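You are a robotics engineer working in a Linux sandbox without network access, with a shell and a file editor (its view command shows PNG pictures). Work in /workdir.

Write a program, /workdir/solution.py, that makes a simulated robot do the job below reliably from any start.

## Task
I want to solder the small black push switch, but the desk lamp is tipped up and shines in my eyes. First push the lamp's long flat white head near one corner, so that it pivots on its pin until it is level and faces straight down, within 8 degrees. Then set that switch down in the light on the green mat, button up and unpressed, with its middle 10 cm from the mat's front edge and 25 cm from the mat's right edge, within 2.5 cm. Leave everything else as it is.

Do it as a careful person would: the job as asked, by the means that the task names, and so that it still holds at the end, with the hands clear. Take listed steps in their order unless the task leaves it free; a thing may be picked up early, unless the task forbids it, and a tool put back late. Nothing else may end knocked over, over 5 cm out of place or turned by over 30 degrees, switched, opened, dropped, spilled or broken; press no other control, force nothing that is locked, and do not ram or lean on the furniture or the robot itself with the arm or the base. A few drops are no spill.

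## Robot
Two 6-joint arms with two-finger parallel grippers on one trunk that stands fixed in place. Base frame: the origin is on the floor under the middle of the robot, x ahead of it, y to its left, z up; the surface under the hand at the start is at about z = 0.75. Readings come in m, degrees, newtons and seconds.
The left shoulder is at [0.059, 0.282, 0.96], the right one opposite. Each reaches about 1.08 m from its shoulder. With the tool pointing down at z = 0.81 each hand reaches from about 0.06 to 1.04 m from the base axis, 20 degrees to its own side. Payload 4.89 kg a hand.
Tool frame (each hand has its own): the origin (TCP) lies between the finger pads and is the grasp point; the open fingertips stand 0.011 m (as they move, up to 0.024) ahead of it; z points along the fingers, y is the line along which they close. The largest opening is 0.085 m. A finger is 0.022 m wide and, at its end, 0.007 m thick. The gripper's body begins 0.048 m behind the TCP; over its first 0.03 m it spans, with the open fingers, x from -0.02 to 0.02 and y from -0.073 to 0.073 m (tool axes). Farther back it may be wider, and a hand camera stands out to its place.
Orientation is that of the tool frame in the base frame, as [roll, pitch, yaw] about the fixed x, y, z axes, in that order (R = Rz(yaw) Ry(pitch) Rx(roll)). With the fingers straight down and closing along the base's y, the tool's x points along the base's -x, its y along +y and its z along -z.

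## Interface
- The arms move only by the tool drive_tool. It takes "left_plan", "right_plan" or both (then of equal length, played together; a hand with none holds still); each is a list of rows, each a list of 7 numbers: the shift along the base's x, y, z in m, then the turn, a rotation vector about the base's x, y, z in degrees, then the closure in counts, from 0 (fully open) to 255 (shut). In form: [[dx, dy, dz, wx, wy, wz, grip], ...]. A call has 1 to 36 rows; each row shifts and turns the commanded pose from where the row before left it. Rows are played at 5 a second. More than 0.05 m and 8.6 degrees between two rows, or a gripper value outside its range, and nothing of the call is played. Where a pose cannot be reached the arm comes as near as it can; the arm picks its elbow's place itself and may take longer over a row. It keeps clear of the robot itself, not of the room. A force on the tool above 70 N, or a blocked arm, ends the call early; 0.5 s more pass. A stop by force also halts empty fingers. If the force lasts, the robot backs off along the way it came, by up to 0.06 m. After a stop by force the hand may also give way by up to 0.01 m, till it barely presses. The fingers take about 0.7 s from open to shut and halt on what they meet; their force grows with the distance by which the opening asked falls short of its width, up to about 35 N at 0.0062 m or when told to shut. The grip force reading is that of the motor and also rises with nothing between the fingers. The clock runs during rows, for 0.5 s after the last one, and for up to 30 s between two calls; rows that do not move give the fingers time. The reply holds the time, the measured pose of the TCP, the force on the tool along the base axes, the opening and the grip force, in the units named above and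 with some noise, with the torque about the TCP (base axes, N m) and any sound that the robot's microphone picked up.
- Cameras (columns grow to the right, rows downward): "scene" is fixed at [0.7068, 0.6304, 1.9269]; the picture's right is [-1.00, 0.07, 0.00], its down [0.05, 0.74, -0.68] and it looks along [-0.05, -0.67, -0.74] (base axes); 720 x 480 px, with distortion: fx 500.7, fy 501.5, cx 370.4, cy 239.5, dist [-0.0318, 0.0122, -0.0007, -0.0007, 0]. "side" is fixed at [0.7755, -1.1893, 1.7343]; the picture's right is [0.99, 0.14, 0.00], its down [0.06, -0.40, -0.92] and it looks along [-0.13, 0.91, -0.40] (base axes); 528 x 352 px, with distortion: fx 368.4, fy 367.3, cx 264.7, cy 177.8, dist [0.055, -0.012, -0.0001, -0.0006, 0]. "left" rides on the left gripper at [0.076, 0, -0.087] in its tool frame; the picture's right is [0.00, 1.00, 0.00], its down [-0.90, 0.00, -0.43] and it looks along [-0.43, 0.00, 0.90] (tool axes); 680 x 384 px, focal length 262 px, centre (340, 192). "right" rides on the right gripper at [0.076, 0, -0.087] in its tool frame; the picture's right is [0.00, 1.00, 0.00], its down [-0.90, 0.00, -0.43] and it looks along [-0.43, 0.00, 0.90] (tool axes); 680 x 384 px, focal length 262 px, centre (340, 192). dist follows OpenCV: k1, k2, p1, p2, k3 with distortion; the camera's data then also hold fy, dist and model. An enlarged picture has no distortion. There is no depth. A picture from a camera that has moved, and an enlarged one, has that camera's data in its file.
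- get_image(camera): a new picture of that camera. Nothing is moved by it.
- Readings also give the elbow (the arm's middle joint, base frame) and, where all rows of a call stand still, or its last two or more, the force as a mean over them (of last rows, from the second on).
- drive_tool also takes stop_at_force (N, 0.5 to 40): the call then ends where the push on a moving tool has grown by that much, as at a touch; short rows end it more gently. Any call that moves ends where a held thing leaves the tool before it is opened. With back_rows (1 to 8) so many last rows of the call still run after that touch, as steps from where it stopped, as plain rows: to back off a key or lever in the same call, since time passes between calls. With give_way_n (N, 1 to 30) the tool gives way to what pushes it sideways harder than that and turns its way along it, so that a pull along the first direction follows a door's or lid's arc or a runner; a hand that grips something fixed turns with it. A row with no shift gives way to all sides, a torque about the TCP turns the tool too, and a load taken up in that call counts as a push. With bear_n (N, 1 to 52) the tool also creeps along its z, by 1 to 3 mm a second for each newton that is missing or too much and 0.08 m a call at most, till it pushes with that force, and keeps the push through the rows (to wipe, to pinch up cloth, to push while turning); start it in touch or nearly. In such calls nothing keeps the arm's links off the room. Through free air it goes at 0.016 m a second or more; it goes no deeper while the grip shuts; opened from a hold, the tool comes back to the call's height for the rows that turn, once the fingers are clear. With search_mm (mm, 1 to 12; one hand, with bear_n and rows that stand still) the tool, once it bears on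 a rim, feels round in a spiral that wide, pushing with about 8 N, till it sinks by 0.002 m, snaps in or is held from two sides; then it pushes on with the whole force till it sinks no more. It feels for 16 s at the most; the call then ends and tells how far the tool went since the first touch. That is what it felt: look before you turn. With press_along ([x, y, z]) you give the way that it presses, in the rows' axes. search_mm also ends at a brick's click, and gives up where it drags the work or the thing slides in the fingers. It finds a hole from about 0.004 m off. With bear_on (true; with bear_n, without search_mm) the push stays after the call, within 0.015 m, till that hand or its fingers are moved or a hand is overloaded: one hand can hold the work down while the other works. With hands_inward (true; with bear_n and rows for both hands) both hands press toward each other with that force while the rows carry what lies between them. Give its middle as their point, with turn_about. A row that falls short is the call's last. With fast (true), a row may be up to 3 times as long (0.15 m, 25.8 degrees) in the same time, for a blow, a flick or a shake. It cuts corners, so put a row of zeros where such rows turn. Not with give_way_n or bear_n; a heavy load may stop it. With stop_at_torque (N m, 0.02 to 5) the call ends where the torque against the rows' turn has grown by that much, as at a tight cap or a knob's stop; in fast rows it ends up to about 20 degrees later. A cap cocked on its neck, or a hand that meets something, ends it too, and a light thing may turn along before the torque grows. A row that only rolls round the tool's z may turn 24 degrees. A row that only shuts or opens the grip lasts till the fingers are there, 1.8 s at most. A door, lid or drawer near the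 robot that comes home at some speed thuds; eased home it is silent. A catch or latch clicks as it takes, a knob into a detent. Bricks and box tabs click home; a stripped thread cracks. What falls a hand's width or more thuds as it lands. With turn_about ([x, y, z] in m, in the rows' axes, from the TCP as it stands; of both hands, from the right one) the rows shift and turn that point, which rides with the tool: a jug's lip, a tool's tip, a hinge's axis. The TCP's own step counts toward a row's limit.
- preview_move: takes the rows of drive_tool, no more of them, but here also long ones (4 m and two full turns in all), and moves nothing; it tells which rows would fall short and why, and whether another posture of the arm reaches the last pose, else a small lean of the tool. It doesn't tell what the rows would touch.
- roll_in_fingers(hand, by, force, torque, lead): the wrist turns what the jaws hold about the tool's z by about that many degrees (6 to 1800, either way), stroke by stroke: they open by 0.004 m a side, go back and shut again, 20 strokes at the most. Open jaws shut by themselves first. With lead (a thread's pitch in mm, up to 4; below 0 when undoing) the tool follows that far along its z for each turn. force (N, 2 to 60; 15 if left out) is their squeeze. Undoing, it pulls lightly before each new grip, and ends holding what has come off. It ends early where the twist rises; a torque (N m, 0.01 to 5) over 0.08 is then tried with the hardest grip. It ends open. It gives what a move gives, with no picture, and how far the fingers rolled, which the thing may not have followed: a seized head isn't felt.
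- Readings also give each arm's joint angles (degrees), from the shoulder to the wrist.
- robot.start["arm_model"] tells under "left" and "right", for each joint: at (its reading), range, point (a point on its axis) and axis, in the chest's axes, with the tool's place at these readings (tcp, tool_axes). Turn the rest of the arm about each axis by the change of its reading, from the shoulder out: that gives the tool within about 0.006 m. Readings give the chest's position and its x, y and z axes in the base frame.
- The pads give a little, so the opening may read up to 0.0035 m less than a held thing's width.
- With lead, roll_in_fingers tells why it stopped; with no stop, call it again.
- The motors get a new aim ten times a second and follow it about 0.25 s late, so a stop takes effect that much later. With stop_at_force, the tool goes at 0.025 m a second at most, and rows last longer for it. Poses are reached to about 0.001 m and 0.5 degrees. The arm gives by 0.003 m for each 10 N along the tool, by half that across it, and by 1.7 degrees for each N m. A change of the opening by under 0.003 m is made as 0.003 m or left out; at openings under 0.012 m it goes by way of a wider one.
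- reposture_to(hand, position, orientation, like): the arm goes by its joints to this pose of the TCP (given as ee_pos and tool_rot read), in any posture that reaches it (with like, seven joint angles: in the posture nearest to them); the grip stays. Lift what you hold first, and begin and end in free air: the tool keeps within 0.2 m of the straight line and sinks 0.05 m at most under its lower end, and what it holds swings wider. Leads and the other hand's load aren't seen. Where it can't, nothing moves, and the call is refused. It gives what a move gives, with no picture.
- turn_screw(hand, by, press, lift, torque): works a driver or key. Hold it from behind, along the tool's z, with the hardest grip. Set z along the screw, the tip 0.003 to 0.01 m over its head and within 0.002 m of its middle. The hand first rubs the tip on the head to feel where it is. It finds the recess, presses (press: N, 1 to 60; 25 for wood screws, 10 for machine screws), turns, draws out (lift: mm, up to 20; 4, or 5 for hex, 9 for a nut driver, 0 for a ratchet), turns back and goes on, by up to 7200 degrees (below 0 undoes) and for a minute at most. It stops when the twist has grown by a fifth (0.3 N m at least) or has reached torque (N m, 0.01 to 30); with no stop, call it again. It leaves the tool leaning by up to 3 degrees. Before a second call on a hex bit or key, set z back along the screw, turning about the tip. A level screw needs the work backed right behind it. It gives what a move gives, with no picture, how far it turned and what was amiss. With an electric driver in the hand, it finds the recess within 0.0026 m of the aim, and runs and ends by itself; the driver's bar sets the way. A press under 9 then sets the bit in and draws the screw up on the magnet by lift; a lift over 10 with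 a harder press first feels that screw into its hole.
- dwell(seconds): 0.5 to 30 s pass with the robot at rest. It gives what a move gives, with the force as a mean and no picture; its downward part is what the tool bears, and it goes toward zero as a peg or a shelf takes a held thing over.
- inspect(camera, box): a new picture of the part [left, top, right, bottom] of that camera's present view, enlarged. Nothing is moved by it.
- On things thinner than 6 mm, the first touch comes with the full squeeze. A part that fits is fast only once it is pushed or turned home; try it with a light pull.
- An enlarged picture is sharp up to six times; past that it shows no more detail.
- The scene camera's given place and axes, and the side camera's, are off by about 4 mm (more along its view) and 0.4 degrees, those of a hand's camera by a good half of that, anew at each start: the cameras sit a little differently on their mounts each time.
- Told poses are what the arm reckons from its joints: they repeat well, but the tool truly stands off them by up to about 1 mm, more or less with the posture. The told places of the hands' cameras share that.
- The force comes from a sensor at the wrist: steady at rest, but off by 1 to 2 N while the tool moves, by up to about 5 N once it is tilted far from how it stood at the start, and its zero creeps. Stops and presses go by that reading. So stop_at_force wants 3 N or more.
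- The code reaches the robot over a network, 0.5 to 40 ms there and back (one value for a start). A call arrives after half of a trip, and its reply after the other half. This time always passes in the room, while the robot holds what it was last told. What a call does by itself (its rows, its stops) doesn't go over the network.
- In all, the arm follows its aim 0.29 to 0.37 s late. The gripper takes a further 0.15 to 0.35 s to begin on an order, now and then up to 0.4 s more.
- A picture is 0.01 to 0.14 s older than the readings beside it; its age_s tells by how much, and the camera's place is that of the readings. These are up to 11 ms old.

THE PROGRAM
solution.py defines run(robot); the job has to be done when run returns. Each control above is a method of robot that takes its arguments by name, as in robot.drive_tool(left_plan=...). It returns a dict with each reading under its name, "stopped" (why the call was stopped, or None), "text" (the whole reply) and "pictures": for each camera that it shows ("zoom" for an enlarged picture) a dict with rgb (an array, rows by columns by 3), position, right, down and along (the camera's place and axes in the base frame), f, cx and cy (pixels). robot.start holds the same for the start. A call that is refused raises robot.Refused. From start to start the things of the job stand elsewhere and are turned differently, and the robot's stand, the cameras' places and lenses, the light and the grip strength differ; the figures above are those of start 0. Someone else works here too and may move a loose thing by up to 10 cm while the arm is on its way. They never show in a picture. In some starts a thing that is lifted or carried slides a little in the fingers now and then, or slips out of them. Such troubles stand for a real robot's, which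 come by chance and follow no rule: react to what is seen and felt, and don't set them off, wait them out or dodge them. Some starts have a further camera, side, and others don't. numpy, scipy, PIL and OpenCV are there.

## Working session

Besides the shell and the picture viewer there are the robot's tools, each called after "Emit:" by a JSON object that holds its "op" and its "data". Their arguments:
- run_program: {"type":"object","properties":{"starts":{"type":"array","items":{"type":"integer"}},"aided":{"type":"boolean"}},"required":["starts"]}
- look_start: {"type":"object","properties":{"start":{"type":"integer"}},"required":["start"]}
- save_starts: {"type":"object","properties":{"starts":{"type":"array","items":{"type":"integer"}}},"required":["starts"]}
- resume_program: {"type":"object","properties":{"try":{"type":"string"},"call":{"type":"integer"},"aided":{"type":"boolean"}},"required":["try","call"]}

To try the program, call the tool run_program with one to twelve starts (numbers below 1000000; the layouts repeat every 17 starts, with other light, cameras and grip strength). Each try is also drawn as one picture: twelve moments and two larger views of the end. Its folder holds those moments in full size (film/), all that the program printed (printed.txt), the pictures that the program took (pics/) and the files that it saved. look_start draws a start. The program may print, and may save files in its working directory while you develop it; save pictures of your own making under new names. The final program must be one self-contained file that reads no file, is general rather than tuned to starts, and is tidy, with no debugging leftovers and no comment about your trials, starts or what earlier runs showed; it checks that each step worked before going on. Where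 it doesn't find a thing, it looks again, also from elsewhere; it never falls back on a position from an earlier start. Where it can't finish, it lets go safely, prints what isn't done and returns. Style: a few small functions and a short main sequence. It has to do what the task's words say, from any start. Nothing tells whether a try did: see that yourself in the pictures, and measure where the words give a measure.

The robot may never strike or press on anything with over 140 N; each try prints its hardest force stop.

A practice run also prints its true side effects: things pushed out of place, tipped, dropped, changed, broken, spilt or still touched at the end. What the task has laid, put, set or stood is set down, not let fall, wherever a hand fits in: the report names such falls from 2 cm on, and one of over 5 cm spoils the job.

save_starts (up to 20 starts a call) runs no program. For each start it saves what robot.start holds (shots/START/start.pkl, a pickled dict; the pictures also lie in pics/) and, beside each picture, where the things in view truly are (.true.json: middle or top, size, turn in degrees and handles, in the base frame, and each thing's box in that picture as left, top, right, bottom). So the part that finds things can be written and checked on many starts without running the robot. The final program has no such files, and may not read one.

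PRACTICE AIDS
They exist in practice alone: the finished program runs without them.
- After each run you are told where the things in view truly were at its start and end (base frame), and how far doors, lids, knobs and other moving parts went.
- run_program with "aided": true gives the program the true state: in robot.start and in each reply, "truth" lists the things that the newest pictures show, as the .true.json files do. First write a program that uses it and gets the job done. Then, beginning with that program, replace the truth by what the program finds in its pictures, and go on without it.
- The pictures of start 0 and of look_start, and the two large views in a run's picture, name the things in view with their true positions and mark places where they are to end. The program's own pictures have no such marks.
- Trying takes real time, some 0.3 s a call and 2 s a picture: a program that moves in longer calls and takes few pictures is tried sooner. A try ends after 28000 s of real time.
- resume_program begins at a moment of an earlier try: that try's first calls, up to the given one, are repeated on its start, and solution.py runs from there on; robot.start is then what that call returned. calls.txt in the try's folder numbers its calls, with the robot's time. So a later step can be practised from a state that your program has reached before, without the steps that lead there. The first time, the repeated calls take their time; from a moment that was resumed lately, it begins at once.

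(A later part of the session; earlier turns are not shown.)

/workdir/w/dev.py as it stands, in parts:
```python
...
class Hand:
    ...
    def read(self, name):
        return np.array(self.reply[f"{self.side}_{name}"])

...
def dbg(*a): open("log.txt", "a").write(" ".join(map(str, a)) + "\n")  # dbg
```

View /workdir/w/m.png

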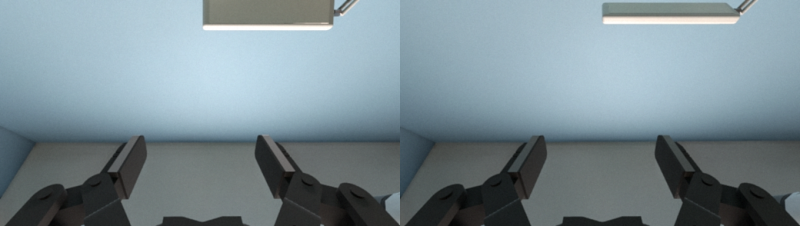

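```bash
cd /workdir && cat w/dev.py && echo ------- && cat w/fall2_tail.py
```

```text
"""Level the desk lamp's head with a fingertip, then set the push switch on its spot on the mat."""
from collections import namedtuple

import cv2
import numpy as np
from scipy import ndimage
from scipy.optimize import least_squares
from scipy.spatial.transform import Rotation

UP = np.array([0.0, 0.0, 1.0])
FINGERS_DOWN = Rotation.from_euler("y", 180, degrees=True)
OPEN, AJAR, SHUT = 0, 205, 255
TIP_AHEAD, TIP_HALF_WIDTH = 0.024, 0.011
TIP_OUTLINE = np.array([0.009, 0.0, TIP_AHEAD])
REACH_CENTRE = np.array([0.06, -0.42])
CAMERA_IN_TOOL = np.array([0.076, 0.0, -0.087])

DESK_Z = 0.753
FROM_FRONT, FROM_RIGHT = 0.10, 0.25

HEAD_WIDTH, HEAD_THICK, HEAD_ROUND = 0.070, 0.019, 0.005
LEVER = 0.024
BODY_LENGTH, BODY_WIDTH, BODY_HEIGHT, BODY_CHAMFER = 0.018, 0.0125, 0.006, 0.0032
BUTTON_RADIUS, BUTTON_TOP = 0.0028, 0.0123
TAB_END, TAB_WIDTH, TAB_HEIGHT = 0.0157, 0.005, 0.0023
GRIP_HEIGHT, CARRY_HEIGHT = 0.0078, 0.014
RELEASE_HEIGHT = BUTTON_TOP - GRIP_HEIGHT  # no lower, so that a switch that has slid down is not pressed
CELL, FIELD, MATCH = 0.0003, 231, 0.55

Mat = namedtuple("Mat", "corner back left depth width")
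Head = namedtuple("Head", "end along back tilt")
Switch = namedtuple("Switch", "place yaw score")


class Unfinished(Exception):
    """A step could not be done."""


def unit(v):
    return v / np.linalg.norm(v, axis=-1, keepdims=True)


def turn(axis, degrees):
    return Rotation.from_rotvec(np.multiply(axis, degrees), degrees=True)


def heading(v):
    return np.degrees(np.arctan2(v[1], v[0]))


def tool(yaw=0.0, pitch=0.0):
    """Fingers down, raised by pitch toward the direction yaw."""
    return turn(UP, yaw) * turn([0, -1, 0], pitch) * FINGERS_DOWN


class Hand:
    """One arm, with the pose that it was last told."""

    def __init__(self, robot, side):
        self.robot, self.side, self.reply, self.grip = robot, side, robot.start, OPEN
        self.home = self.read("ee_pos")
        self.camera_error = np.zeros(3)
        self.take_measured_pose()

    def read(self, name):
        return np.array(self.reply[f"{self.side}_{name}"])

    def take_measured_pose(self):
        self.pos = self.read("ee_pos")
        self.rot = Rotation.from_euler("xyz", self.read("tool_rot"), degrees=True)

    def move(self, *points, rot=None, step=0.04, **options):
        """Go through the points; False if the arm was stopped or fell short."""
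        rows = []
        for point in points:
            shift = point - self.pos
            spin = np.zeros(3) if rot is None else (rot * self.rot.inv()).as_rotvec(degrees=True)
            n = int(np.ceil(max(np.linalg.norm(shift) / step, np.linalg.norm(spin) / 7.5, 1)))
            rows += [[*(shift / n).tolist(), *(spin / n).tolist(), self.grip]] * n
            self.pos, self.rot = np.array(point), self.rot if rot is None else rot
        for i in range(0, len(rows), 36):
            self.reply = self.robot.drive_tool(**{f"{self.side}_plan": rows[i:i + 36]}, **options)
            if self.reply["stopped"]:
                break
        arrived = not self.reply["stopped"] and np.linalg.norm(self.read("ee_pos") - self.pos) < 0.008
        if not arrived:
            self.take_measured_pose()
        return arrived

    def go(self, *points, **how):
        if not self.move(*points, **how):
            raise Unfinished(f"the {self.side} hand did not get to {np.round(points[-1], 3)}")

    def set_grip(self, grip):
        self.grip = grip
        self.move(self.pos)

    def trued(self, pic):
        return {**pic, "position": pic["position"] - self.rot.apply(self.camera_error)}

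    def picture(self):
        return self.trued(self.robot.get_image(camera=self.side)["pictures"][self.side])

    def look_from(self, eye, rot):
        self.go(eye - rot.apply(CAMERA_IN_TOOL), rot=rot)
        return self.picture()

    def enlarge(self, pic, point, size):
        """An enlarged picture of what lies within size of the point in pic, the present view."""
        half = max(32, size * pic["f"] / ((point - pic["position"]) @ pic["along"]))
        limit = np.array(pic["rgb"].shape[1::-1])
        middle = np.clip(project(pic, point), half, limit - half)
        box = [int(v) for v in (*(middle - half), *(middle + half))]
        return self.trued(self.robot.inspect(camera=self.side, box=box)["pictures"]["zoom"])


def rays(pic, pixels):
    u, v = (np.reshape(pixels, (-1, 2)) + 0.5 - [pic["cx"], pic["cy"]]).T / pic["f"]
    return unit(pic["along"] + np.outer(u, pic["right"]) + np.outer(v, pic["down"]))


def project(pic, points):
    d = points - pic["position"]
    flat = np.stack([d @ pic["right"], d @ pic["down"]], -1) / np.maximum(d @ pic["along"], 1e-3)[..., None]
    return flat * pic["f"] + [pic["cx"] - 0.5, pic["cy"] - 0.5]


def on_plane(pic, pixels, z):
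    d = rays(pic, pixels)
    return pic["position"] + d * (z - pic["position"][2]) / d[:, 2:]


def top_view(pic, corner, across, down, shape):
    """The picture resampled on a level grid, and which of its cells the picture shows."""
    rows, cols = np.indices(shape)[..., None]
    pixels = project(pic, corner + cols * across + rows * down).astype(np.float32)
    seen = ((pixels > 0) & (pixels < np.subtract(pic["rgb"].shape[1::-1], 1))).all(-1)
    return cv2.remap(pic["rgb"], pixels, None, cv2.INTER_LINEAR).astype(np.float32), seen


# ---------------------------------------------------------------- the mat

def is_green(rgb):
    r, g, b = np.moveaxis(rgb.astype(np.float32), -1, 0)
    return (g > 1.45 * r + 8) & (g > 0.95 * b)


def fit_mat(pics):
    """The rectangle round the largest green patch of each picture, or None."""
    outline = []
    for pic in pics:
        green = cv2.morphologyEx(np.uint8(is_green(pic["rgb"])), cv2.MORPH_CLOSE, np.ones((5, 5)))
        green = cv2.morphologyEx(green, cv2.MORPH_OPEN, np.ones((5, 5)))
        patches = cv2.findContours(green, cv2.RETR_EXTERNAL, cv2.CHAIN_APPROX_NONE)[0]
        patch = max(patches, key=cv2.contourArea, default=None)
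        if patch is not None and cv2.contourArea(patch) > 4000:
            outline.append(on_plane(pic, patch, DESK_Z))
    if not outline:
        return None
    outline = np.vstack(outline)
    angle = (cv2.minAreaRect(np.float32(outline[:, :2]))[2] + 45) % 90 - 45
    axes = turn(UP, angle).as_matrix()
    low, high = np.percentile(outline @ axes, [3, 97], axis=0)
    mat = Mat(axes @ low, axes[:, 0], axes[:, 1], *(high - low)[:2])
    return mat if abs(mat.depth - 0.45) < 0.03 and abs(mat.width - 0.60) < 0.03 else None


def on_mat(mat, from_front, from_right, height=0.0):
    return mat.corner + from_front * mat.back + from_right * mat.left + height * UP


def find_mat(hand):
    pics = [hand.robot.start["pictures"][side] for side in ("left", "right")]
    for y in (-0.3, -0.1, 0.05):
        if fit_mat(pics):
            break
        pics = pics[-1:] + [hand.look_from(np.array([0.42, y, 1.35]), tool(pitch=15))]
    mat = fit_mat(pics)
    if not mat:
        raise Unfinished("the mat was not found")
    return mat


# ---------------------------------------------------------------- the lamp

def head_blob(rgb, slope):
    """The long, free-standing shape before the smooth blue wall, or None."""
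    blue = np.log((rgb[..., 2] + 4) / (rgb[..., 0] + 4))
    thing = (slope > 0.08) | (blue < np.median(blue) - 0.15)
    thing = ndimage.binary_fill_holes(ndimage.binary_closing(thing, np.ones((3, 7))))
    thing = cv2.morphologyEx(np.uint8(thing), cv2.MORPH_OPEN, np.ones((7, 45)))
    _, labels, stats, _ = cv2.connectedComponentsWithStats(thing)
    height, width = thing.shape
    slabs = [(w, i) for i, (x, y, w, h, area) in enumerate(stats)
             if w > max(110, 2.5 * h) and area > 0.6 * w * h and min(x, y, width - x - w, height - y - h) > 8]
    return labels == max(slabs)[1] if slabs else None


def edge_plane(pic, rise, cols, rows, outward):
    """Outward normal of the plane through the camera and the outermost sharp edge near these pixels."""
    edge = []
    for col, row in zip(cols, rows):
        g = rise[row - outward * np.arange(-3, 7), col]
        k = next((k for k in range(1, 9) if g[k] > max(0.08, g[k + 1]) and g[k] >= g[k - 1]), None)
        if k:
            peak = k + 0.5 * (g[k + 1] - g[k - 1]) / (2 * g[k] - g[k - 1] - g[k + 1])
            edge.append([col, row - outward * (peak - 3)])
    if len(edge) < len(cols) / 2:
        edge = np.c_[cols, rows]
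    du, dv, u, v = cv2.fitLine(np.float32(edge), cv2.DIST_L1, 0, 0.01, 0.01).ravel()
    normal = unit(np.cross(*rays(pic, [[u - 50 * du, v - 50 * dv], [u + 50 * du, v + 50 * dv]])))
    return normal * np.sign(normal @ pic["down"]) * outward


def head_outline(pic):
    """The camera's place, the planes that touch the head's long edges and the ray to its free end."""
    rgb = cv2.GaussianBlur(pic["rgb"].astype(np.float32), (0, 0), 0.8)
    rise, run = (np.linalg.norm(g, axis=2) / np.median(rgb) for g in np.gradient(rgb, axis=(0, 1)))
    blob = head_blob(rgb, np.hypot(rise, run))
    if blob is None:
        return None
    span = np.flatnonzero(blob.any(0))
    cols = span[len(span) // 5:-len(span) // 4]
    rise = cv2.blur(rise, (7, 1))
    planes = [edge_plane(pic, rise, cols, blob[:, cols].argmax(0), -1),
              edge_plane(pic, rise, cols, len(blob) - 1 - blob[::-1, cols].argmax(0), 1)]
    return pic["position"], planes, rays(pic, [span[0] + 2, np.flatnonzero(blob[:, span[0] + 2]).mean()])[0]


def fit_head(outlines):
    """The rounded slab that fits between the outlines' planes (tilt > 0: front edge up), or None."""
    eyes, planes, ends = (np.array(part) for part in zip(*outlines))
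    normals = planes.reshape(-1, 3)
    along = np.append(np.linalg.svd(normals[:, :2])[2][-1], 0)
    along *= np.sign(along[1])
    back = np.cross(along, UP)

    def middle(q):
        return q[0] * back + q[1] * UP + (eyes[0] @ along) * along

    def gaps(q):
        faces = turn(along, q[2]).apply([back, UP])
        bulge = np.abs(normals @ faces.T) @ (np.array([HEAD_WIDTH, HEAD_THICK]) / 2 - HEAD_ROUND) + HEAD_ROUND
        return 1000 * (((middle(q) - eyes.repeat(2, 0)) * normals).sum(1) + bulge)

    fits = [least_squares(gaps, [0.8, 1.3, tilt], x_scale=[1e-3, 1e-3, 1]) for tilt in (-30, 0, 30, 50)]
    best = min(fits, key=lambda fit: fit.cost)
    axis_point = middle(best.x)
    reach = np.linalg.norm(np.cross(axis_point - eyes, along), axis=1) / np.linalg.norm(np.cross(ends, along), axis=1)
    end_at = (eyes + reach[:, None] * ends - axis_point) @ along
    dbg("head", best.x[2].round(1), np.abs(best.fun).max().round(2))
    if np.abs(best.fun).max() > 1.5 or np.ptp(end_at) > 0.012:
        return None
    return Head(axis_point + end_at.mean() * along, along, back, best.x[2])


def find_head(hand, mat):
    """Look at the lamp's head from above and from below, and from other places if that fails."""
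    hand.grip = OPEN
    y = on_mat(mat, mat.depth / 2, mat.width / 2)[1]
    for aside, high, low in ((0.0, 1.47, 1.13), (-0.05, 1.44, 1.16), (0.03, 1.45, 1.10), (-0.02, 1.48, 1.15)):
        outlines = [head_outline(hand.look_from(np.array([0.44, y + aside, high]), tool(pitch=58))),
                    head_outline(hand.look_from(np.array([0.52, y + aside, low]), tool(pitch=110)))]
        head = all(outlines) and fit_head(outlines)
        if head:
            return head
    raise Unfinished("the lamp's head was not found")


def push_head(hand, head, sink):
    """Press the raised corner at the head's free end down along its arc, to sink (m) below level."""
    rot = tool(heading(head.back) + 20, 68)
    pin = head.end + 0.022 * head.along - 0.002 * UP - rot.apply([TIP_HALF_WIDTH, 0, TIP_AHEAD])
    spot = -np.sign(head.tilt) * LEVER * head.back + (HEAD_THICK / 2 + 0.002) * UP
    arc = [pin + turn(head.along, tilt).apply(spot) for tilt in np.linspace(head.tilt, 0, 5)]
    above = arc[0] + 0.025 * UP
    clear = pin - 0.11 * head.back + 0.06 * UP
    hand.grip = SHUT
    hand.go(clear, rot=rot)
    hand.go(above, step=0.025)
    hand.move(*(point - sink * UP for point in arc), step=0.002, stop_at_force=25)
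    hand.go(hand.pos + 0.035 * UP, step=0.01)
    hand.go(clear)


def level_lamp(hand, mat):
    """Push short of level first; the tilt that is left tells how much deeper the next push has to go."""
    head, sink = find_head(hand, mat), -0.003
    for _ in range(6):
        if abs(head.tilt) < 2.5:
            break
        side = np.sign(head.tilt)
        push_head(hand, head, sink)
        head = find_head(hand, mat)
        sink = min(sink + 0.9 * LEVER * np.radians(side * head.tilt), 0.012)
    if abs(head.tilt) > 6:
        raise Unfinished(f"the lamp's head is still tilted by {head.tilt:.0f} degrees")
    print(f"lamp head level within {abs(head.tilt):.1f} degrees")


# ---------------------------------------------------------------- seeing the switch

def colourless(rgb):
    """1 on black, grey and white, 0 on the mat, in shade too."""
    r, g, b = np.moveaxis(rgb + 10, -1, 0)
    return np.clip((r / g - 0.6) / 0.2, 0, 1) * (r < 1.3 * g) * (b > 0.65 * np.maximum(r, g))


def brightness(rgb):
    """0 up to the mat's own brightness, 1 on what is much lighter."""
    return np.clip((rgb.mean(-1) / (np.median(rgb[..., 1]) + 1) - 0.8) / 0.4, 0, 1)


def surroundings(pic, place):
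    """The top view round a place on the mat, at the height of the switch's tabs."""
    corner = place + [-CELL * (FIELD // 2), -CELL * (FIELD // 2), TAB_HEIGHT]
    return top_view(pic, corner, np.array([CELL, 0, 0]), np.array([0, CELL, 0]), (FIELD, FIELD))[0]


def switch_parts():
    """Corner points of the convex parts: the two tabs, then the body and the button."""
    a, b, c = BODY_LENGTH / 2, BODY_WIDTH / 2, BODY_CHAMFER
    tabs = [[(s * x, t * TAB_WIDTH / 2, TAB_HEIGHT) for x in (a, TAB_END) for t in (1, -1)] for s in (1, -1)]
    body = [(s * x, t * y, z) for s in (1, -1) for t in (1, -1)
            for x, y in ((a, b - c), (a - c, b)) for z in (0, BODY_HEIGHT)]
    button = [(BUTTON_RADIUS * np.cos(t), BUTTON_RADIUS * np.sin(t), z)
              for t in np.arange(12) * np.pi / 6 for z in (BODY_HEIGHT, BUTTON_TOP)]
    return [np.array(part) for part in (*tabs, body, button)]


def draw_switch(pic, place, yaw, size):
    """How a switch standing there would show in the top view: 1 on its tabs, 2 on its black parts."""
    sight = place - pic["position"]
    drawing = np.zeros((size, size), np.uint8)
    for part, label in zip(switch_parts(), (1, 1, 2, 2)):
        points = turn(UP, yaw).apply(part)
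        flat = points[:, :2] - np.outer(points[:, 2] - TAB_HEIGHT, sight[:2] / sight[2])
        cv2.fillConvexPoly(drawing, cv2.convexHull(np.int32(16 * (flat / CELL + size // 2))), label, shift=4)
    return drawing


def match_switch(pic, near):
    """The switch within 15 mm of near, where its drawing agrees best with the picture, or None."""
    rgb, size, found = surroundings(pic, near), 131, []
    plain = cv2.medianBlur(np.float32(colourless(rgb)), 5)
    shown = np.float32(np.dstack([plain, plain * brightness(rgb)]))
    for yaw in range(-90, 90, 3):
        drawing = draw_switch(pic, near, yaw, size)
        grown = cv2.dilate(drawing, cv2.getStructuringElement(cv2.MORPH_ELLIPSE, (17, 17)))
        tabs, black, rim = (part / part.sum() for part in (drawing == 1, drawing == 2, (grown > 0) & (drawing == 0)))
        weights = np.float32(np.dstack([0.6 * black + 0.2 * tabs - 0.7 * rim, 0.2 * tabs - 0.5 * black]))
        _, score, _, at = cv2.minMaxLoc(cv2.matchTemplate(shown, weights, cv2.TM_CCORR))
        found.append(Switch(near + CELL * np.append(np.add(at, size // 2 - FIELD // 2), 0), yaw, score))
    best = max(found, key=lambda switch: switch.score)
    dbg("switch", best.place.round(4), best.yaw, round(best.score, 2))
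    return best if best.score > MATCH else None


def dark_spots(pic, mat):
    """Places on the mat where the picture shows something black of about the switch's size."""
    cell = 0.001
    rgb, seen = top_view(pic, on_mat(mat, 0, 0, TAB_HEIGHT), cell * mat.left, cell * mat.back,
                         (int(mat.depth / cell), int(mat.width / cell)))
    dark = np.ones(seen.shape, np.float32)
    dark[seen] = colourless(rgb[seen]) * (1 - brightness(rgb[seen]))
    spot = cv2.blur(dark, (11, 11)) - cv2.blur(dark, (35, 35), borderType=cv2.BORDER_REPLICATE)
    peaks = np.argwhere((spot == ndimage.maximum_filter(spot, 25)) & (spot > 0.25) & seen)
    return [on_mat(mat, *(cell * peak)) for peak in sorted(peaks, key=lambda peak: -spot[tuple(peak)])[:4]]


def find_switch(hand, mat):
    """Look the mat over from one place after another."""
    hand.grip = OPEN
    for from_front, from_right, pitch in ((0.05, 0.25, 15), (0.0, 0.30, 0), (0.1, 0.15, 20), (0.1, 0.36, 20)):
        pic = hand.look_from(on_mat(mat, from_front, from_right, 0.28), tool(heading(mat.back), pitch))
        for spot in dark_spots(pic, mat):
            switch = match_switch(hand.enlarge(pic, spot, 0.035), spot)
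            if switch:
                return switch
    raise Unfinished("the switch was not found")


def still_there(pic, switch):
    """True if the switch still hides the mat where it was seen."""
    black = draw_switch(pic, switch.place, switch.yaw, FIELD) == 2
    dbg("there", is_green(surroundings(pic, switch.place))[black].mean().round(2))
    return is_green(surroundings(pic, switch.place))[black].mean() < 0.5


def way_out(pic, switch):
    """A short level shift that draws the switch away from a white lead that curls up beside or over it."""
    rgb = surroundings(pic, switch.place)
    gap = CELL * ndimage.distance_transform_edt(draw_switch(pic, switch.place, switch.yaw, FIELD) == 0)
    lead = (colourless(rgb) * brightness(rgb) > 0.6) & (gap > 0.0015)
    away = np.exp(-gap[lead] / 0.004) @ unit(FIELD // 2 - np.argwhere(lead)[:, ::-1])
    dbg("away", away.round(1))
    return 0.02 * np.append(away, 0) / max(np.linalg.norm(away), 8)


# ---------------------------------------------------------------- moving the switch

def is_bare(pic, spot):
    """True if nothing wider than the printed lines lies on the mat within 18 mm of the spot."""
    return not ndimage.minimum_filter(~is_green(surroundings(pic, spot)), 15)[55:-55, 55:-55].any()


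def true_up_camera(hand, pic):
    """Learn the camera's offset on its mount from where the shut fingertips show before the mat."""
    tip = hand.read("ee_pos") + hand.rot.apply(TIP_OUTLINE)
    zoom = hand.enlarge(pic, tip, 0.018)
    solid = cv2.morphologyEx(np.uint8(~is_green(cv2.blur(zoom["rgb"], (3, 3)))), cv2.MORPH_OPEN, np.ones((21, 21)))
    labels = cv2.connectedComponents(solid)[1]
    fingers = labels == np.bincount(labels[-1], solid[-1]).argmax()
    top = np.argmax(fingers.sum(1) > 0.006 * zoom["f"] / np.linalg.norm(tip - zoom["position"]))
    ray = rays(zoom, [np.nonzero(fingers[top + 3:top + 13])[1].mean(), top])[0]
    error = zoom["position"] + ray * ((tip - zoom["position"]) @ ray) - tip
    dbg("camera", hand.rot.inv().apply(error).round(4))
    if np.linalg.norm(error) < 0.01:
        hand.camera_error += hand.rot.inv().apply(error)


def feel_mat(hand, mat):
    """The mat with its height as the shut fingertips feel it at a bare spot."""
    hand.grip = SHUT
    for from_front, from_right in ((0.10, 0.25), (0.05, 0.30), (0.16, 0.20), (0.16, 0.12)):
        spot = on_mat(mat, from_front, from_right)
        hand.go(spot + 0.09 * UP, rot=tool())
        pic = hand.picture()
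        dbg("bare", is_bare(pic, spot))
        if is_bare(pic, spot):
            true_up_camera(hand, pic)
            hand.go(spot + (TIP_AHEAD + 0.012) * UP, step=0.02)
            hand.move(spot + (TIP_AHEAD - 0.012) * UP, step=0.001, stop_at_force=4)
            touched, height = hand.reply["stopped"], hand.pos[2] - TIP_AHEAD
            dbg("touch", round(height, 4), touched)
            hand.go(spot + 0.09 * UP)
            if touched:
                return mat._replace(corner=np.append(mat.corner[:2], height))
    raise Unfinished("the mat could not be felt at a bare spot")


def grip_pose(place):
    """The TCP's place and turn at which the fingertips hold the button's sides; far out the hand leans."""
    out = np.append(place[:2] - REACH_CENTRE, 0)
    lean = np.interp(np.linalg.norm(out), [0.90, 1.02, 1.06], [0, 26, 37])
    toward_corner = np.interp(lean, [2, 7, 25], [0, 0.006, 0.0085])
    rot = tool(heading(out), lean)
    return place + GRIP_HEIGHT * UP - rot.apply([toward_corner, 0, TIP_AHEAD]), rot


def holds_button(hand):
    return 0.003 < hand.read("gripper_width") <= 0.008


def grip_button(hand, switch):
    """Pinch the button from the sides, above the body and the leads; True if it is between the fingers."""
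    tcp, rot = grip_pose(switch.place)
    hand.set_grip(AJAR)
    hand.go(tcp + 0.009 * UP, rot=rot, step=0.015)
    if not still_there(hand.enlarge(hand.picture(), switch.place, 0.02), switch):
        return False
    hand.move(tcp, step=0.003, stop_at_force=4)
    hand.set_grip(SHUT)
    for _ in range(3):
        if hand.read("gripper_width") > 0.008:  # caught the body, which a lead may prop up
            dbg("wide", hand.read("gripper_width"))
            hand.set_grip(AJAR)
            hand.go(hand.pos + 0.001 * UP)
            hand.set_grip(SHUT)
    dbg("grip", (hand.read("ee_pos") - tcp).round(4), hand.read("gripper_width"), hand.reply["stopped"])
    return holds_button(hand)


def carry(hand, aside, shift):
    """Draw the switch aside, carry it low by shift and lower it; True if it stayed in the fingers."""
    start = hand.pos
    if hand.move(start + 0.002 * UP, start + aside + CARRY_HEIGHT * UP, step=0.003) and holds_button(hand):
        hand.move(start + shift + CARRY_HEIGHT * UP, step=0.012)
    dbg("carried", hand.pos.round(3), hand.read("gripper_width"), hand.reply["stopped"])
    if holds_button(hand):
        hand.move(np.append(hand.pos[:2], start[2] + RELEASE_HEIGHT), step=0.002, stop_at_force=3)
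    dbg("lowered", hand.pos.round(3), hand.read("gripper_width"), hand.reply["stopped"])
    return holds_button(hand)


def move_switch(hand, switch, goal):
    """Look at the switch from close by and take it to the goal; True if it was set down button up."""
    tcp, rot = grip_pose(switch.place)
    hand.go(tcp + 0.045 * UP, rot=rot)
    pic = hand.enlarge(hand.picture(), switch.place, 0.035)
    switch = match_switch(pic, switch.place)
    if not switch:
        return False
    set_down = grip_button(hand, switch) and carry(hand, way_out(pic, switch), goal - switch.place)
    hand.set_grip(AJAR)
    hand.go(hand.pos + 0.04 * UP, step=0.015)
    return set_down


def place_switch(hand, seen_mat):
    """Move the switch until it has been set down and is seen on its spot."""
    for _ in range(4):
        mat = feel_mat(hand, seen_mat)
        goal = on_mat(mat, FROM_FRONT, FROM_RIGHT)
        switch = find_switch(hand, mat)
        for _ in range(3):
            set_down = move_switch(hand, switch, goal)
            switch = find_switch(hand, mat)
            off = np.linalg.norm(switch.place - goal)
            if set_down and off < 0.012:
                print(f"switch set down {1000 * off:.0f} mm from its spot")
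                return
            print("  again")  # dbg
    raise Unfinished("the switch kept slipping or moving away")


def withdraw(hand):
    """Back off along the fingers and toward the robot, then go home with the hand open."""
    hand.move(hand.pos - hand.rot.apply([0, 0, 0.05]))
    hand.grip = OPEN
    hand.move(np.array([hand.home[0], hand.pos[1], max(hand.pos[2], 0.95)]))
    hand.move(hand.home, rot=tool())


def run(robot):
    hand = Hand(robot, "right")
    left_to_do = "the lamp is not level and the switch is not placed"
    try:
        mat = find_mat(hand)
        level_lamp(hand, mat)
        left_to_do = "the switch is not placed"
        place_switch(hand, mat)
    except (Unfinished, robot.Refused) as why:
        print(f"Not done: {left_to_do}: {why}")
    withdraw(hand)


def dbg(*a): open("log.txt", "a").write(" ".join(map(str, a)) + "\n")  # dbg
-------

def run(robot):
    global fit_head, match_switch
    hand = Hand(robot, "right")
    mat = find_mat(hand)
    real = fit_head
    def fake(o):
        h = real(o)
        print(h and float(round(h.tilt, 1)), end=" ")
    for k in range(2):
        fit_head = fake
        try:
            find_head(hand, mat)
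        except Unfinished as e:
            pass
        fit_head = real
        if k == 0:
            level_lamp(hand, mat)
    withdraw(hand)
```

Emit:
{"op": "run_program", "data": {"starts": [1,7,8,3], "aided": true}}

```text
start 1: the program ran to its end; ended at 105 s after 75 calls; force stops 0; side effects: none; picture: runs/024_start1/film.png
truly, at the start (base frame, m): lamp head middle [0.811, 0.055, 1.337], turned to -38.0 degrees (shut -40.0, open 40.0); push switch middle [0.782, -0.119, 0.756], turned 146.0 degrees; craft mat top [0.691, -0.05, 0.753], turned -90.0 degrees
truly, at the end (base frame, m): lamp head middle [0.81, 0.055, 1.337], turned to 0.0 degrees (shut -40.0, open 40.0); push switch middle [0.782, -0.119, 0.756], turned 146.0 degrees; craft mat top [0.691, -0.05, 0.753], turned -90.0 degrees
truly, parts that move: lamp head turns from -40 (shut) to 40 (open) degrees: -38 at the start, -38 to 0 on the way, 0 at the end
37.4 37.2 37.4 37.6 lamp head level within 2.1 degrees
-0.9 -0.4 -1.9 1.4

start 7: the program ran to its end; ended at 78 s after 57 calls; force stops 0; side effects: none; picture: runs/024_start7/film.png
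truly, at the start (base frame, m): lamp head middle [0.911, 0.155, 1.337], turned to -38.0 degrees (shut -40.0, open 40.0); push switch middle [0.88, -0.011, 0.757], turned 163.0 degrees; craft mat top [0.791, 0.05, 0.753], turned -90.0 degrees
truly, at the end (base frame, m): lamp head middle [0.91, 0.155, 1.337], turned to -0.4 degrees (shut -40.0, open 40.0); push switch middle [0.88, -0.011, 0.757], turned 163.0 degrees; craft mat top [0.791, 0.05, 0.753], turned -90.0 degrees
truly, parts that move: lamp head turns from -40 (shut) to 40 (open) degrees: -38 at the start, -38 to -0.4 on the way, -0.4 at the end
39.1 37.6 38.3 38.4 lamp head level within 0.2 degrees
2.7 -0.3 -0.1 0.2

start 8: the program ran to its end; ended at 94 s after 70 calls; force stops 0; side effects: none; picture: runs/024_start8/film.png
truly, at the start (base frame, m): lamp head middle [0.811, 0.155, 1.337], turned to -38.0 degrees (shut -40.0, open 40.0); push switch middle [0.782, -0.02, 0.756], turned 105.0 degrees; craft mat top [0.691, 0.05, 0.753], turned -90.0 degrees
truly, at the end (base frame, m): lamp head middle [0.81, 0.155, 1.337], turned to -0.9 degrees (shut -40.0, open 40.0); push switch middle [0.782, -0.02, 0.756], turned 105.0 degrees; craft mat top [0.691, 0.05, 0.753], turned -90.0 degrees
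truly, parts that move: lamp head turns from -40 (shut) to 40 (open) degrees: -38 at the start, -38 to -0.9 on the way, -0.9 at the end
37.3 36.6 37.2 37.5 lamp head level within 0.2 degrees
-0.2 0.2 0.4 0.0

start 3: the program ran to its end; ended at 90 s after 66 calls; force stops 0; side effects: none; picture: runs/024_start3/film.png
truly, at the start (base frame, m): lamp head middle [0.911, 0.055, 1.337], turned to -38.0 degrees (shut -40.0, open 40.0); push switch middle [0.901, -0.113, 0.756], turned -109.0 degrees; craft mat top [0.791, -0.05, 0.753], turned -90.0 degrees
truly, at the end (base frame, m): lamp head middle [0.91, 0.055, 1.337], turned to 1.1 degrees (shut -40.0, open 40.0); push switch middle [0.901, -0.113, 0.756], turned -109.0 degrees; craft mat top [0.791, -0.05, 0.753], turned -90.0 degrees
truly, parts that move: lamp head turns from -40 (shut) to 40 (open) degrees: -38 at the start, -38 to 1.1 on the way, 1.1 at the end
36.6 37.5 37.1 36.6 lamp head level within 0.0 degrees
0.5 0.2 0.3 0.5
```

```bash
cd /workdir && cp w/dev.py w/dev_bak_final1.py && python3 - <<'E'
import re
s=open('w/dev.py').read()
old=s[s.index('UP = np.array'):s.index('Mat = namedtuple')]
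new='''UP = np.array([0.0, 0.0, 1.0])
FROM_FRONT, FROM_RIGHT = 0.10, 0.25

# The hand, in m and grip counts.
FINGERS_DOWN = Rotation.from_euler("y", 180, degrees=True)
OPEN, AJAR, SHUT = 0, 205, 255
TIP_AHEAD, TIP_HALF_WIDTH = 0.024, 0.011
TIP_OUTLINE = np.array([0.009, 0.0, TIP_AHEAD])
CAMERA_IN_TOOL = np.array([0.076, 0.0, -0.087])
REACH_CENTRE = np.array([0.06, -0.42])

# Sizes of the things, in m.
DESK_Z, MAT_DEPTH, MAT_WIDTH = 0.753, 0.45, 0.60
HEAD_WIDTH, HEAD_THICK, HEAD_ROUND = 0.070, 0.019, 0.005
BODY_LENGTH, BODY_WIDTH, BODY_HEIGHT, BODY_CHAMFER = 0.018, 0.0125, 0.006, 0.0032
BUTTON_RADIUS, BUTTON_TOP = 0.0028, 0.0123
TAB_END, TAB_WIDTH, TAB_HEIGHT = 0.0157, 0.005, 0.0023

# How they are handled, in m.
LEVER = 0.024  # from the head's pin to where it is pushed
GRIP_HEIGHT, CARRY_HEIGHT = 0.0078, 0.014
RELEASE_HEIGHT = BUTTON_TOP - GRIP_HEIGHT  # no lower, so that a switch that has slid down is not pressed

# The top view in which the switch is matched: cell size in m, cells across, least score.
CELL, FIELD, MATCH = 0.0003, 231, 0.55

'''
s=s.replace(old,new)
s=s.replace("abs(mat.depth - 0.45) < 0.03 and abs(mat.width - 0.60) < 0.03","abs(mat.depth - MAT_DEPTH) < 0.03 and abs(mat.width - MAT_WIDTH) < 0.03")
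s=s.replace('''def unit(v):''','''# ---------------------------------------------------------------- the hand and its camera

def unit(v):''',1)
s=s.replace('''def withdraw(hand):''','''# ---------------------------------------------------------------- the job

def withdraw(hand):''',1)
open('w/dev.py','w').write(s)
E
cat > w/mk.py <<'E'
lines=[l for l in open('/workdir/w/dev.py').read().split('\n') if not l.strip().startswith('dbg(') and not l.rstrip().endswith('# dbg')]
open('/workdir/solution.py','w').write('\n'.join(lines).rstrip()+'\n')
E
python3 w/mk.py && grep -n "dbg\|open(" solution.py; python3 -m pyflakes solution.py 2>&1 | head; python3 -c "
import ast,sys
src=open('/workdir/solution.py').read()
t=ast.parse(src)
import re
names=set()
for n in t.body:
    if isinstance(n,ast.Assign):
        for x in ast.walk(n.targets[0]):
            if isinstance(x,ast.Name): names.add(x.id)
    elif isinstance(n,(ast.FunctionDef,ast.ClassDef)): names.add(n.name)
for n in sorted(names):
    c=len(re.findall(r'\b'+n+r'\b',src))
    if c<2: print('unused',n)
print(len(src.splitlines()), max(map(len,src.splitlines())))
"; tail -30 solution.py
```

```text
python3.13: No module named pyflakes
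533 118
            set_down = move_switch(hand, switch, goal)
            switch = find_switch(hand, mat)
            off = np.linalg.norm(switch.place - goal)
            if set_down and off < 0.012:
                print(f"switch set down {1000 * off:.0f} mm from its spot")
                return
    raise Unfinished("the switch kept slipping or moving away")


# ---------------------------------------------------------------- the job

def withdraw(hand):
    """Back off along the fingers and toward the robot, then go home with the hand open."""
    hand.move(hand.pos - hand.rot.apply([0, 0, 0.05]))
    hand.grip = OPEN
    hand.move(np.array([hand.home[0], hand.pos[1], max(hand.pos[2], 0.95)]))
    hand.move(hand.home, rot=tool())


def run(robot):
    hand = Hand(robot, "right")
    left_to_do = "the lamp is not level and the switch is not placed"
    try:
        mat = find_mat(hand)
        level_lamp(hand, mat)
        left_to_do = "the switch is not placed"
        place_switch(hand, mat)
    except (Unfinished, robot.Refused) as why:
        print(f"Not done: {left_to_do}: {why}")
    withdraw(hand)
```

Emit:
{"op": "run_program", "data": {"starts": [306,307,308,309,310,311,312,313,314,315,316,317]}}

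```text
start 306: the program ran to its end; ended at 71 s after 51 calls; force stops 0; side effects: none; picture: runs/025_start306/film.png
truly, at the start (base frame, m): lamp head middle [0.811, 0.105, 1.337], turned to -38.0 degrees (shut -40.0, open 40.0); push switch middle [0.78, -0.064, 0.756], turned -97.0 degrees; craft mat top [0.691, 0.0, 0.753], turned -90.0 degrees
truly, at the end (base frame, m): lamp head middle [0.81, 0.105, 1.337], turned to -2.7 degrees (shut -40.0, open 40.0); push switch middle [0.64, -0.045, 0.756], turned -94.0 degrees; craft mat top [0.691, 0.0, 0.753], turned -90.0 degrees
truly, parts that move: lamp head turns from -40 (shut) to 40 (open) degrees: -38 at the start, -38 to -2.7 on the way, -2.7 at the end; glue gun trigger slides from 0 (shut) to 10 (open) mm: -0 at the start, -0 to -0 on the way, -0 at the end; push switch button slides from 0 (shut) to 2 (open) mm: -0 at the start, -0 to -0 on the way, -0 at the end
lamp head level within 1.5 degrees
switch set down 1 mm from its spot

start 307: the program ran to its end; ended at 70 s after 51 calls; force stops 0; side effects: none; picture: runs/025_start307/film.png
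truly, at the start (base frame, m): lamp head middle [0.811, 0.055, 1.337], turned to -38.0 degrees (shut -40.0, open 40.0); push switch middle [0.782, -0.119, 0.756], turned 146.0 degrees; craft mat top [0.691, -0.05, 0.753], turned -90.0 degrees
truly, at the end (base frame, m): lamp head middle [0.81, 0.055, 1.337], turned to -0.1 degrees (shut -40.0, open 40.0); push switch middle [0.639, -0.1, 0.756], turned 145.0 degrees; craft mat top [0.691, -0.05, 0.753], turned -90.0 degrees
truly, parts that move: lamp head turns from -40 (shut) to 40 (open) degrees: -38 at the start, -38 to -0.1 on the way, -0.1 at the end; glue gun trigger slides from 0 (shut) to 10 (open) mm: -0 at the start, -0 to -0 on the way, -0 at the end; push switch button slides from 0 (shut) to 2 (open) mm: -0 at the start, -0 to -0 on the way, -0 at the end
lamp head level within 2.4 degrees
switch set down 2 mm from its spot

start 308: the program ran to its end; ended at 72 s after 51 calls; force stops 0; side effects: none; picture: runs/025_start308/film.png
truly, at the start (base frame, m): lamp head middle [0.811, 0.055, 1.337], turned to -38.0 degrees (shut -40.0, open 40.0); push switch middle [0.782, -0.118, 0.756], turned 170.0 degrees; craft mat top [0.691, -0.05, 0.753], turned -90.0 degrees
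truly, at the end (base frame, m): lamp head middle [0.81, 0.055, 1.337], turned to -1.2 degrees (shut -40.0, open 40.0); push switch middle [0.646, -0.099, 0.756], turned 169.0 degrees; craft mat top [0.691, -0.05, 0.753], turned -90.0 degrees
truly, parts that move: lamp head turns from -40 (shut) to 40 (open) degrees: -38 at the start, -38 to -1.2 on the way, -1.2 at the end; glue gun trigger slides from 0 (shut) to 10 (open) mm: -0 at the start, -0 to -0 on the way, -0 at the end; push switch button slides from 0 (shut) to 2 (open) mm: -0 at the start, -0 to -0 on the way, -0 at the end
lamp head level within 0.1 degrees
switch set down 0 mm from its spot

start 309: the program ran to its end; ended at 89 s after 60 calls; force stops 0; side effects: none; picture: runs/025_start309/film.png
truly, at the start (base frame, m): lamp head middle [0.911, 0.055, 1.337], turned to -38.0 degrees (shut -40.0, open 40.0); push switch middle [0.901, -0.113, 0.756], turned -109.0 degrees; craft mat top [0.791, -0.05, 0.753], turned -90.0 degrees
truly, at the end (base frame, m): lamp head middle [0.91, 0.055, 1.337], turned to 1.1 degrees (shut -40.0, open 40.0); push switch middle [0.743, -0.094, 0.756], turned -111.0 degrees; craft mat top [0.791, -0.05, 0.753], turned -90.0 degrees
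truly, parts that move: lamp head turns from -40 (shut) to 40 (open) degrees: -38 at the start, -38 to 1.1 on the way, 1.1 at the end; glue gun trigger slides from 0 (shut) to 10 (open) mm: -0 at the start, -0 to -0 on the way, -0 at the end; push switch button slides from 0 (shut) to 2 (open) mm: -0 at the start, -0 to -0 on the way, -0 at the end
lamp head level within 0.2 degrees
switch set down 2 mm from its spot

start 310: the program ran to its end; ended at 89 s after 67 calls; force stops 0; side effects: none; picture: runs/025_start310/film.png
truly, at the start (base frame, m): lamp head middle [0.811, 0.105, 1.337], turned to -38.0 degrees (shut -40.0, open 40.0); push switch middle [0.801, -0.063, 0.756], turned -109.0 degrees; craft mat top [0.691, 0.0, 0.753], turned -90.0 degrees
truly, at the end (base frame, m): lamp head middle [0.81, 0.105, 1.337], turned to -3.2 degrees (shut -40.0, open 40.0); push switch middle [0.643, -0.053, 0.756], turned -116.0 degrees; craft mat top [0.691, 0.0, 0.753], turned -90.0 degrees
truly, parts that move: lamp head turns from -40 (shut) to 40 (open) degrees: -38 at the start, -38 to -3.2 on the way, -3.2 at the end; glue gun trigger slides from 0 (shut) to 10 (open) mm: -0 at the start, -0 to -0 on the way, -0 at the end; push switch button slides from 0 (shut) to 2 (open) mm: -0 at the start, -0 to -0 on the way, -0 at the end
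lamp head level within 0.9 degrees
switch set down 1 mm from its spot

start 311: the program ran to its end; ended at 87 s after 60 calls; force stops 0; side effects: none; picture: runs/025_start311/film.png
truly, at the start (base frame, m): lamp head middle [0.811, 0.105, 1.337], turned to -38.0 degrees (shut -40.0, open 40.0); push switch middle [0.801, -0.063, 0.756], turned -109.0 degrees; craft mat top [0.691, 0.0, 0.753], turned -90.0 degrees
truly, at the end (base frame, m): lamp head middle [0.81, 0.105, 1.337], turned to -0.6 degrees (shut -40.0, open 40.0); push switch middle [0.641, -0.049, 0.756], turned -115.0 degrees; craft mat top [0.691, 0.0, 0.753], turned -90.0 degrees
truly, parts that move: lamp head turns from -40 (shut) to 40 (open) degrees: -38 at the start, -38 to -0.6 on the way, -0.6 at the end; glue gun trigger slides from 0 (shut) to 10 (open) mm: -0 at the start, -0 to -0 on the way, -0 at the end; push switch button slides from 0 (shut) to 2 (open) mm: -0 at the start, -0 to -0 on the way, -0 at the end
lamp head level within 0.1 degrees
switch set down 2 mm from its spot

start 312: the program ran to its end; ended at 85 s after 60 calls; force stops 0; side effects: none; picture: runs/025_start312/film.png
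truly, at the start (base frame, m): lamp head middle [0.811, 0.155, 1.337], turned to -38.0 degrees (shut -40.0, open 40.0); push switch middle [0.775, -0.002, 0.757], turned -98.0 degrees; craft mat top [0.691, 0.05, 0.753], turned -90.0 degrees
truly, at the end (base frame, m): lamp head middle [0.81, 0.155, 1.337], turned to 2.1 degrees (shut -40.0, open 40.0); push switch middle [0.639, 0.002, 0.756], turned -103.0 degrees; craft mat top [0.691, 0.05, 0.753], turned -90.0 degrees
truly, parts that move: lamp head turns from -40 (shut) to 40 (open) degrees: -38 at the start, -38 to 2.2 on the way, 2.1 at the end; glue gun trigger slides from 0 (shut) to 10 (open) mm: -0 at the start, -0 to -0 on the way, -0 at the end; push switch button slides from 0 (shut) to 2 (open) mm: -0 at the start, -0 to -0 on the way, -0 at the end
lamp head level within 2.5 degrees
switch set down 4 mm from its spot

start 313: the program ran to its end; ended at 80 s after 71 calls; force stops 0; side effects: switch tipped; picture: runs/025_start313/film.png
truly, at the start (base frame, m): lamp head middle [0.911, 0.155, 1.337], turned to -38.0 degrees (shut -40.0, open 40.0); push switch middle [0.88, -0.011, 0.757], turned 163.0 degrees; craft mat top [0.791, 0.05, 0.753], turned -90.0 degrees
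truly, at the end (base frame, m): lamp head middle [0.91, 0.155, 1.337], turned to -1.0 degrees (shut -40.0, open 40.0); push switch middle [0.861, -0.021, 0.759], turned 174.0 degrees; craft mat top [0.791, 0.05, 0.753], turned -90.0 degrees
truly, parts that move: lamp head turns from -40 (shut) to 40 (open) degrees: -38 at the start, -38 to -1 on the way, -1 at the end; glue gun trigger slides from 0 (shut) to 10 (open) mm: -0 at the start, -0 to -0 on the way, -0 at the end; push switch button slides from 0 (shut) to 2 (open) mm: -0 at the start, -0 to -0 on the way, -0 at the end
lamp head level within 1.3 degrees
Not done: the switch is not placed: the switch was not found

start 314: the program ran to its end; ended at 100 s after 76 calls; force stops 0; side effects: none; picture: runs/025_start314/film.png
truly, at the start (base frame, m): lamp head middle [0.811, 0.155, 1.337], turned to -38.0 degrees (shut -40.0, open 40.0); push switch middle [0.782, -0.02, 0.756], turned 105.0 degrees; craft mat top [0.691, 0.05, 0.753], turned -90.0 degrees
truly, at the end (base frame, m): lamp head middle [0.81, 0.155, 1.337], turned to -2.6 degrees (shut -40.0, open 40.0); push switch middle [0.642, -0.002, 0.756], turned 104.0 degrees; craft mat top [0.691, 0.05, 0.753], turned -90.0 degrees
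truly, parts that move: lamp head turns from -40 (shut) to 40 (open) degrees: -38 at the start, -38 to -2.6 on the way, -2.6 at the end; glue gun trigger slides from 0 (shut) to 10 (open) mm: -0 at the start, -0 to -0 on the way, -0 at the end; push switch button slides from 0 (shut) to 2 (open) mm: -0 at the start, -0 to -0 on the way, -0 at the end
lamp head level within 1.3 degrees
switch set down 3 mm from its spot

start 315: the program ran to its end; ended at 143 s after 103 calls; force stops 0; side effects: none; picture: runs/025_start315/film.png
truly, at the start (base frame, m): lamp head middle [0.861, 0.055, 1.337], turned to -38.0 degrees (shut -40.0, open 40.0); push switch middle [0.832, -0.122, 0.756], turned 147.0 degrees; craft mat top [0.741, -0.05, 0.753], turned -90.0 degrees
truly, at the end (base frame, m): lamp head middle [0.86, 0.055, 1.337], turned to 0.9 degrees (shut -40.0, open 40.0); push switch middle [0.691, -0.103, 0.756], turned 140.0 degrees; craft mat top [0.741, -0.05, 0.753], turned -90.0 degrees
truly, parts that move: lamp head turns from -40 (shut) to 40 (open) degrees: -38 at the start, -38 to 1.8 on the way, 0.9 at the end; glue gun trigger slides from 0 (shut) to 10 (open) mm: -0 at the start, -0 to -0 on the way, -0 at the end; push switch button slides from 0 (shut) to 2 (open) mm: -0 at the start, -0 to -0 on the way, -0 at the end
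lamp head level within 1.4 degrees
switch set down 1 mm from its spot

start 316: the program ran to its end; ended at 103 s after 69 calls; force stops 0; side effects: none; picture: runs/025_start316/film.png
truly, at the start (base frame, m): lamp head middle [0.811, 0.105, 1.337], turned to -38.0 degrees (shut -40.0, open 40.0); push switch middle [0.798, -0.069, 0.756], turned 171.0 degrees; craft mat top [0.691, 0.0, 0.753], turned -90.0 degrees
truly, at the end (base frame, m): lamp head middle [0.81, 0.105, 1.337], turned to -0.9 degrees (shut -40.0, open 40.0); push switch middle [0.643, -0.052, 0.756], turned 169.0 degrees; craft mat top [0.691, 0.0, 0.753], turned -90.0 degrees
truly, parts that move: lamp head turns from -40 (shut) to 40 (open) degrees: -38 at the start, -38 to -0.9 on the way, -0.9 at the end; glue gun trigger slides from 0 (shut) to 10 (open) mm: -0 at the start, -0 to -0 on the way, -0 at the end; push switch button slides from 0 (shut) to 2 (open) mm: -0 at the start, -0 to -0 on the way, -0 at the end
lamp head level within 1.8 degrees
switch set down 2 mm from its spot

start 317: the program ran to its end; ended at 87 s after 60 calls; force stops 0; side effects: none; picture: runs/025_start317/film.png
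truly, at the start (base frame, m): lamp head middle [0.861, 0.105, 1.337], turned to -38.0 degrees (shut -40.0, open 40.0); push switch middle [0.851, -0.063, 0.756], turned -109.0 degrees; craft mat top [0.741, 0.0, 0.753], turned -90.0 degrees
truly, at the end (base frame, m): lamp head middle [0.86, 0.105, 1.337], turned to -1.3 degrees (shut -40.0, open 40.0); push switch middle [0.693, -0.05, 0.756], turned -115.0 degrees; craft mat top [0.741, 0.0, 0.753], turned -90.0 degrees
truly, parts that move: lamp head turns from -40 (shut) to 40 (open) degrees: -38 at the start, -38 to -1.3 on the way, -1.3 at the end; glue gun trigger slides from 0 (shut) to 10 (open) mm: -0 at the start, -0 to -0 on the way, -0 at the end; push switch button slides from 0 (shut) to 2 (open) mm: -0 at the start, -0 to -0 on the way, -0 at the end
lamp head level within 0.3 degrees
switch set down 1 mm from its spot
```

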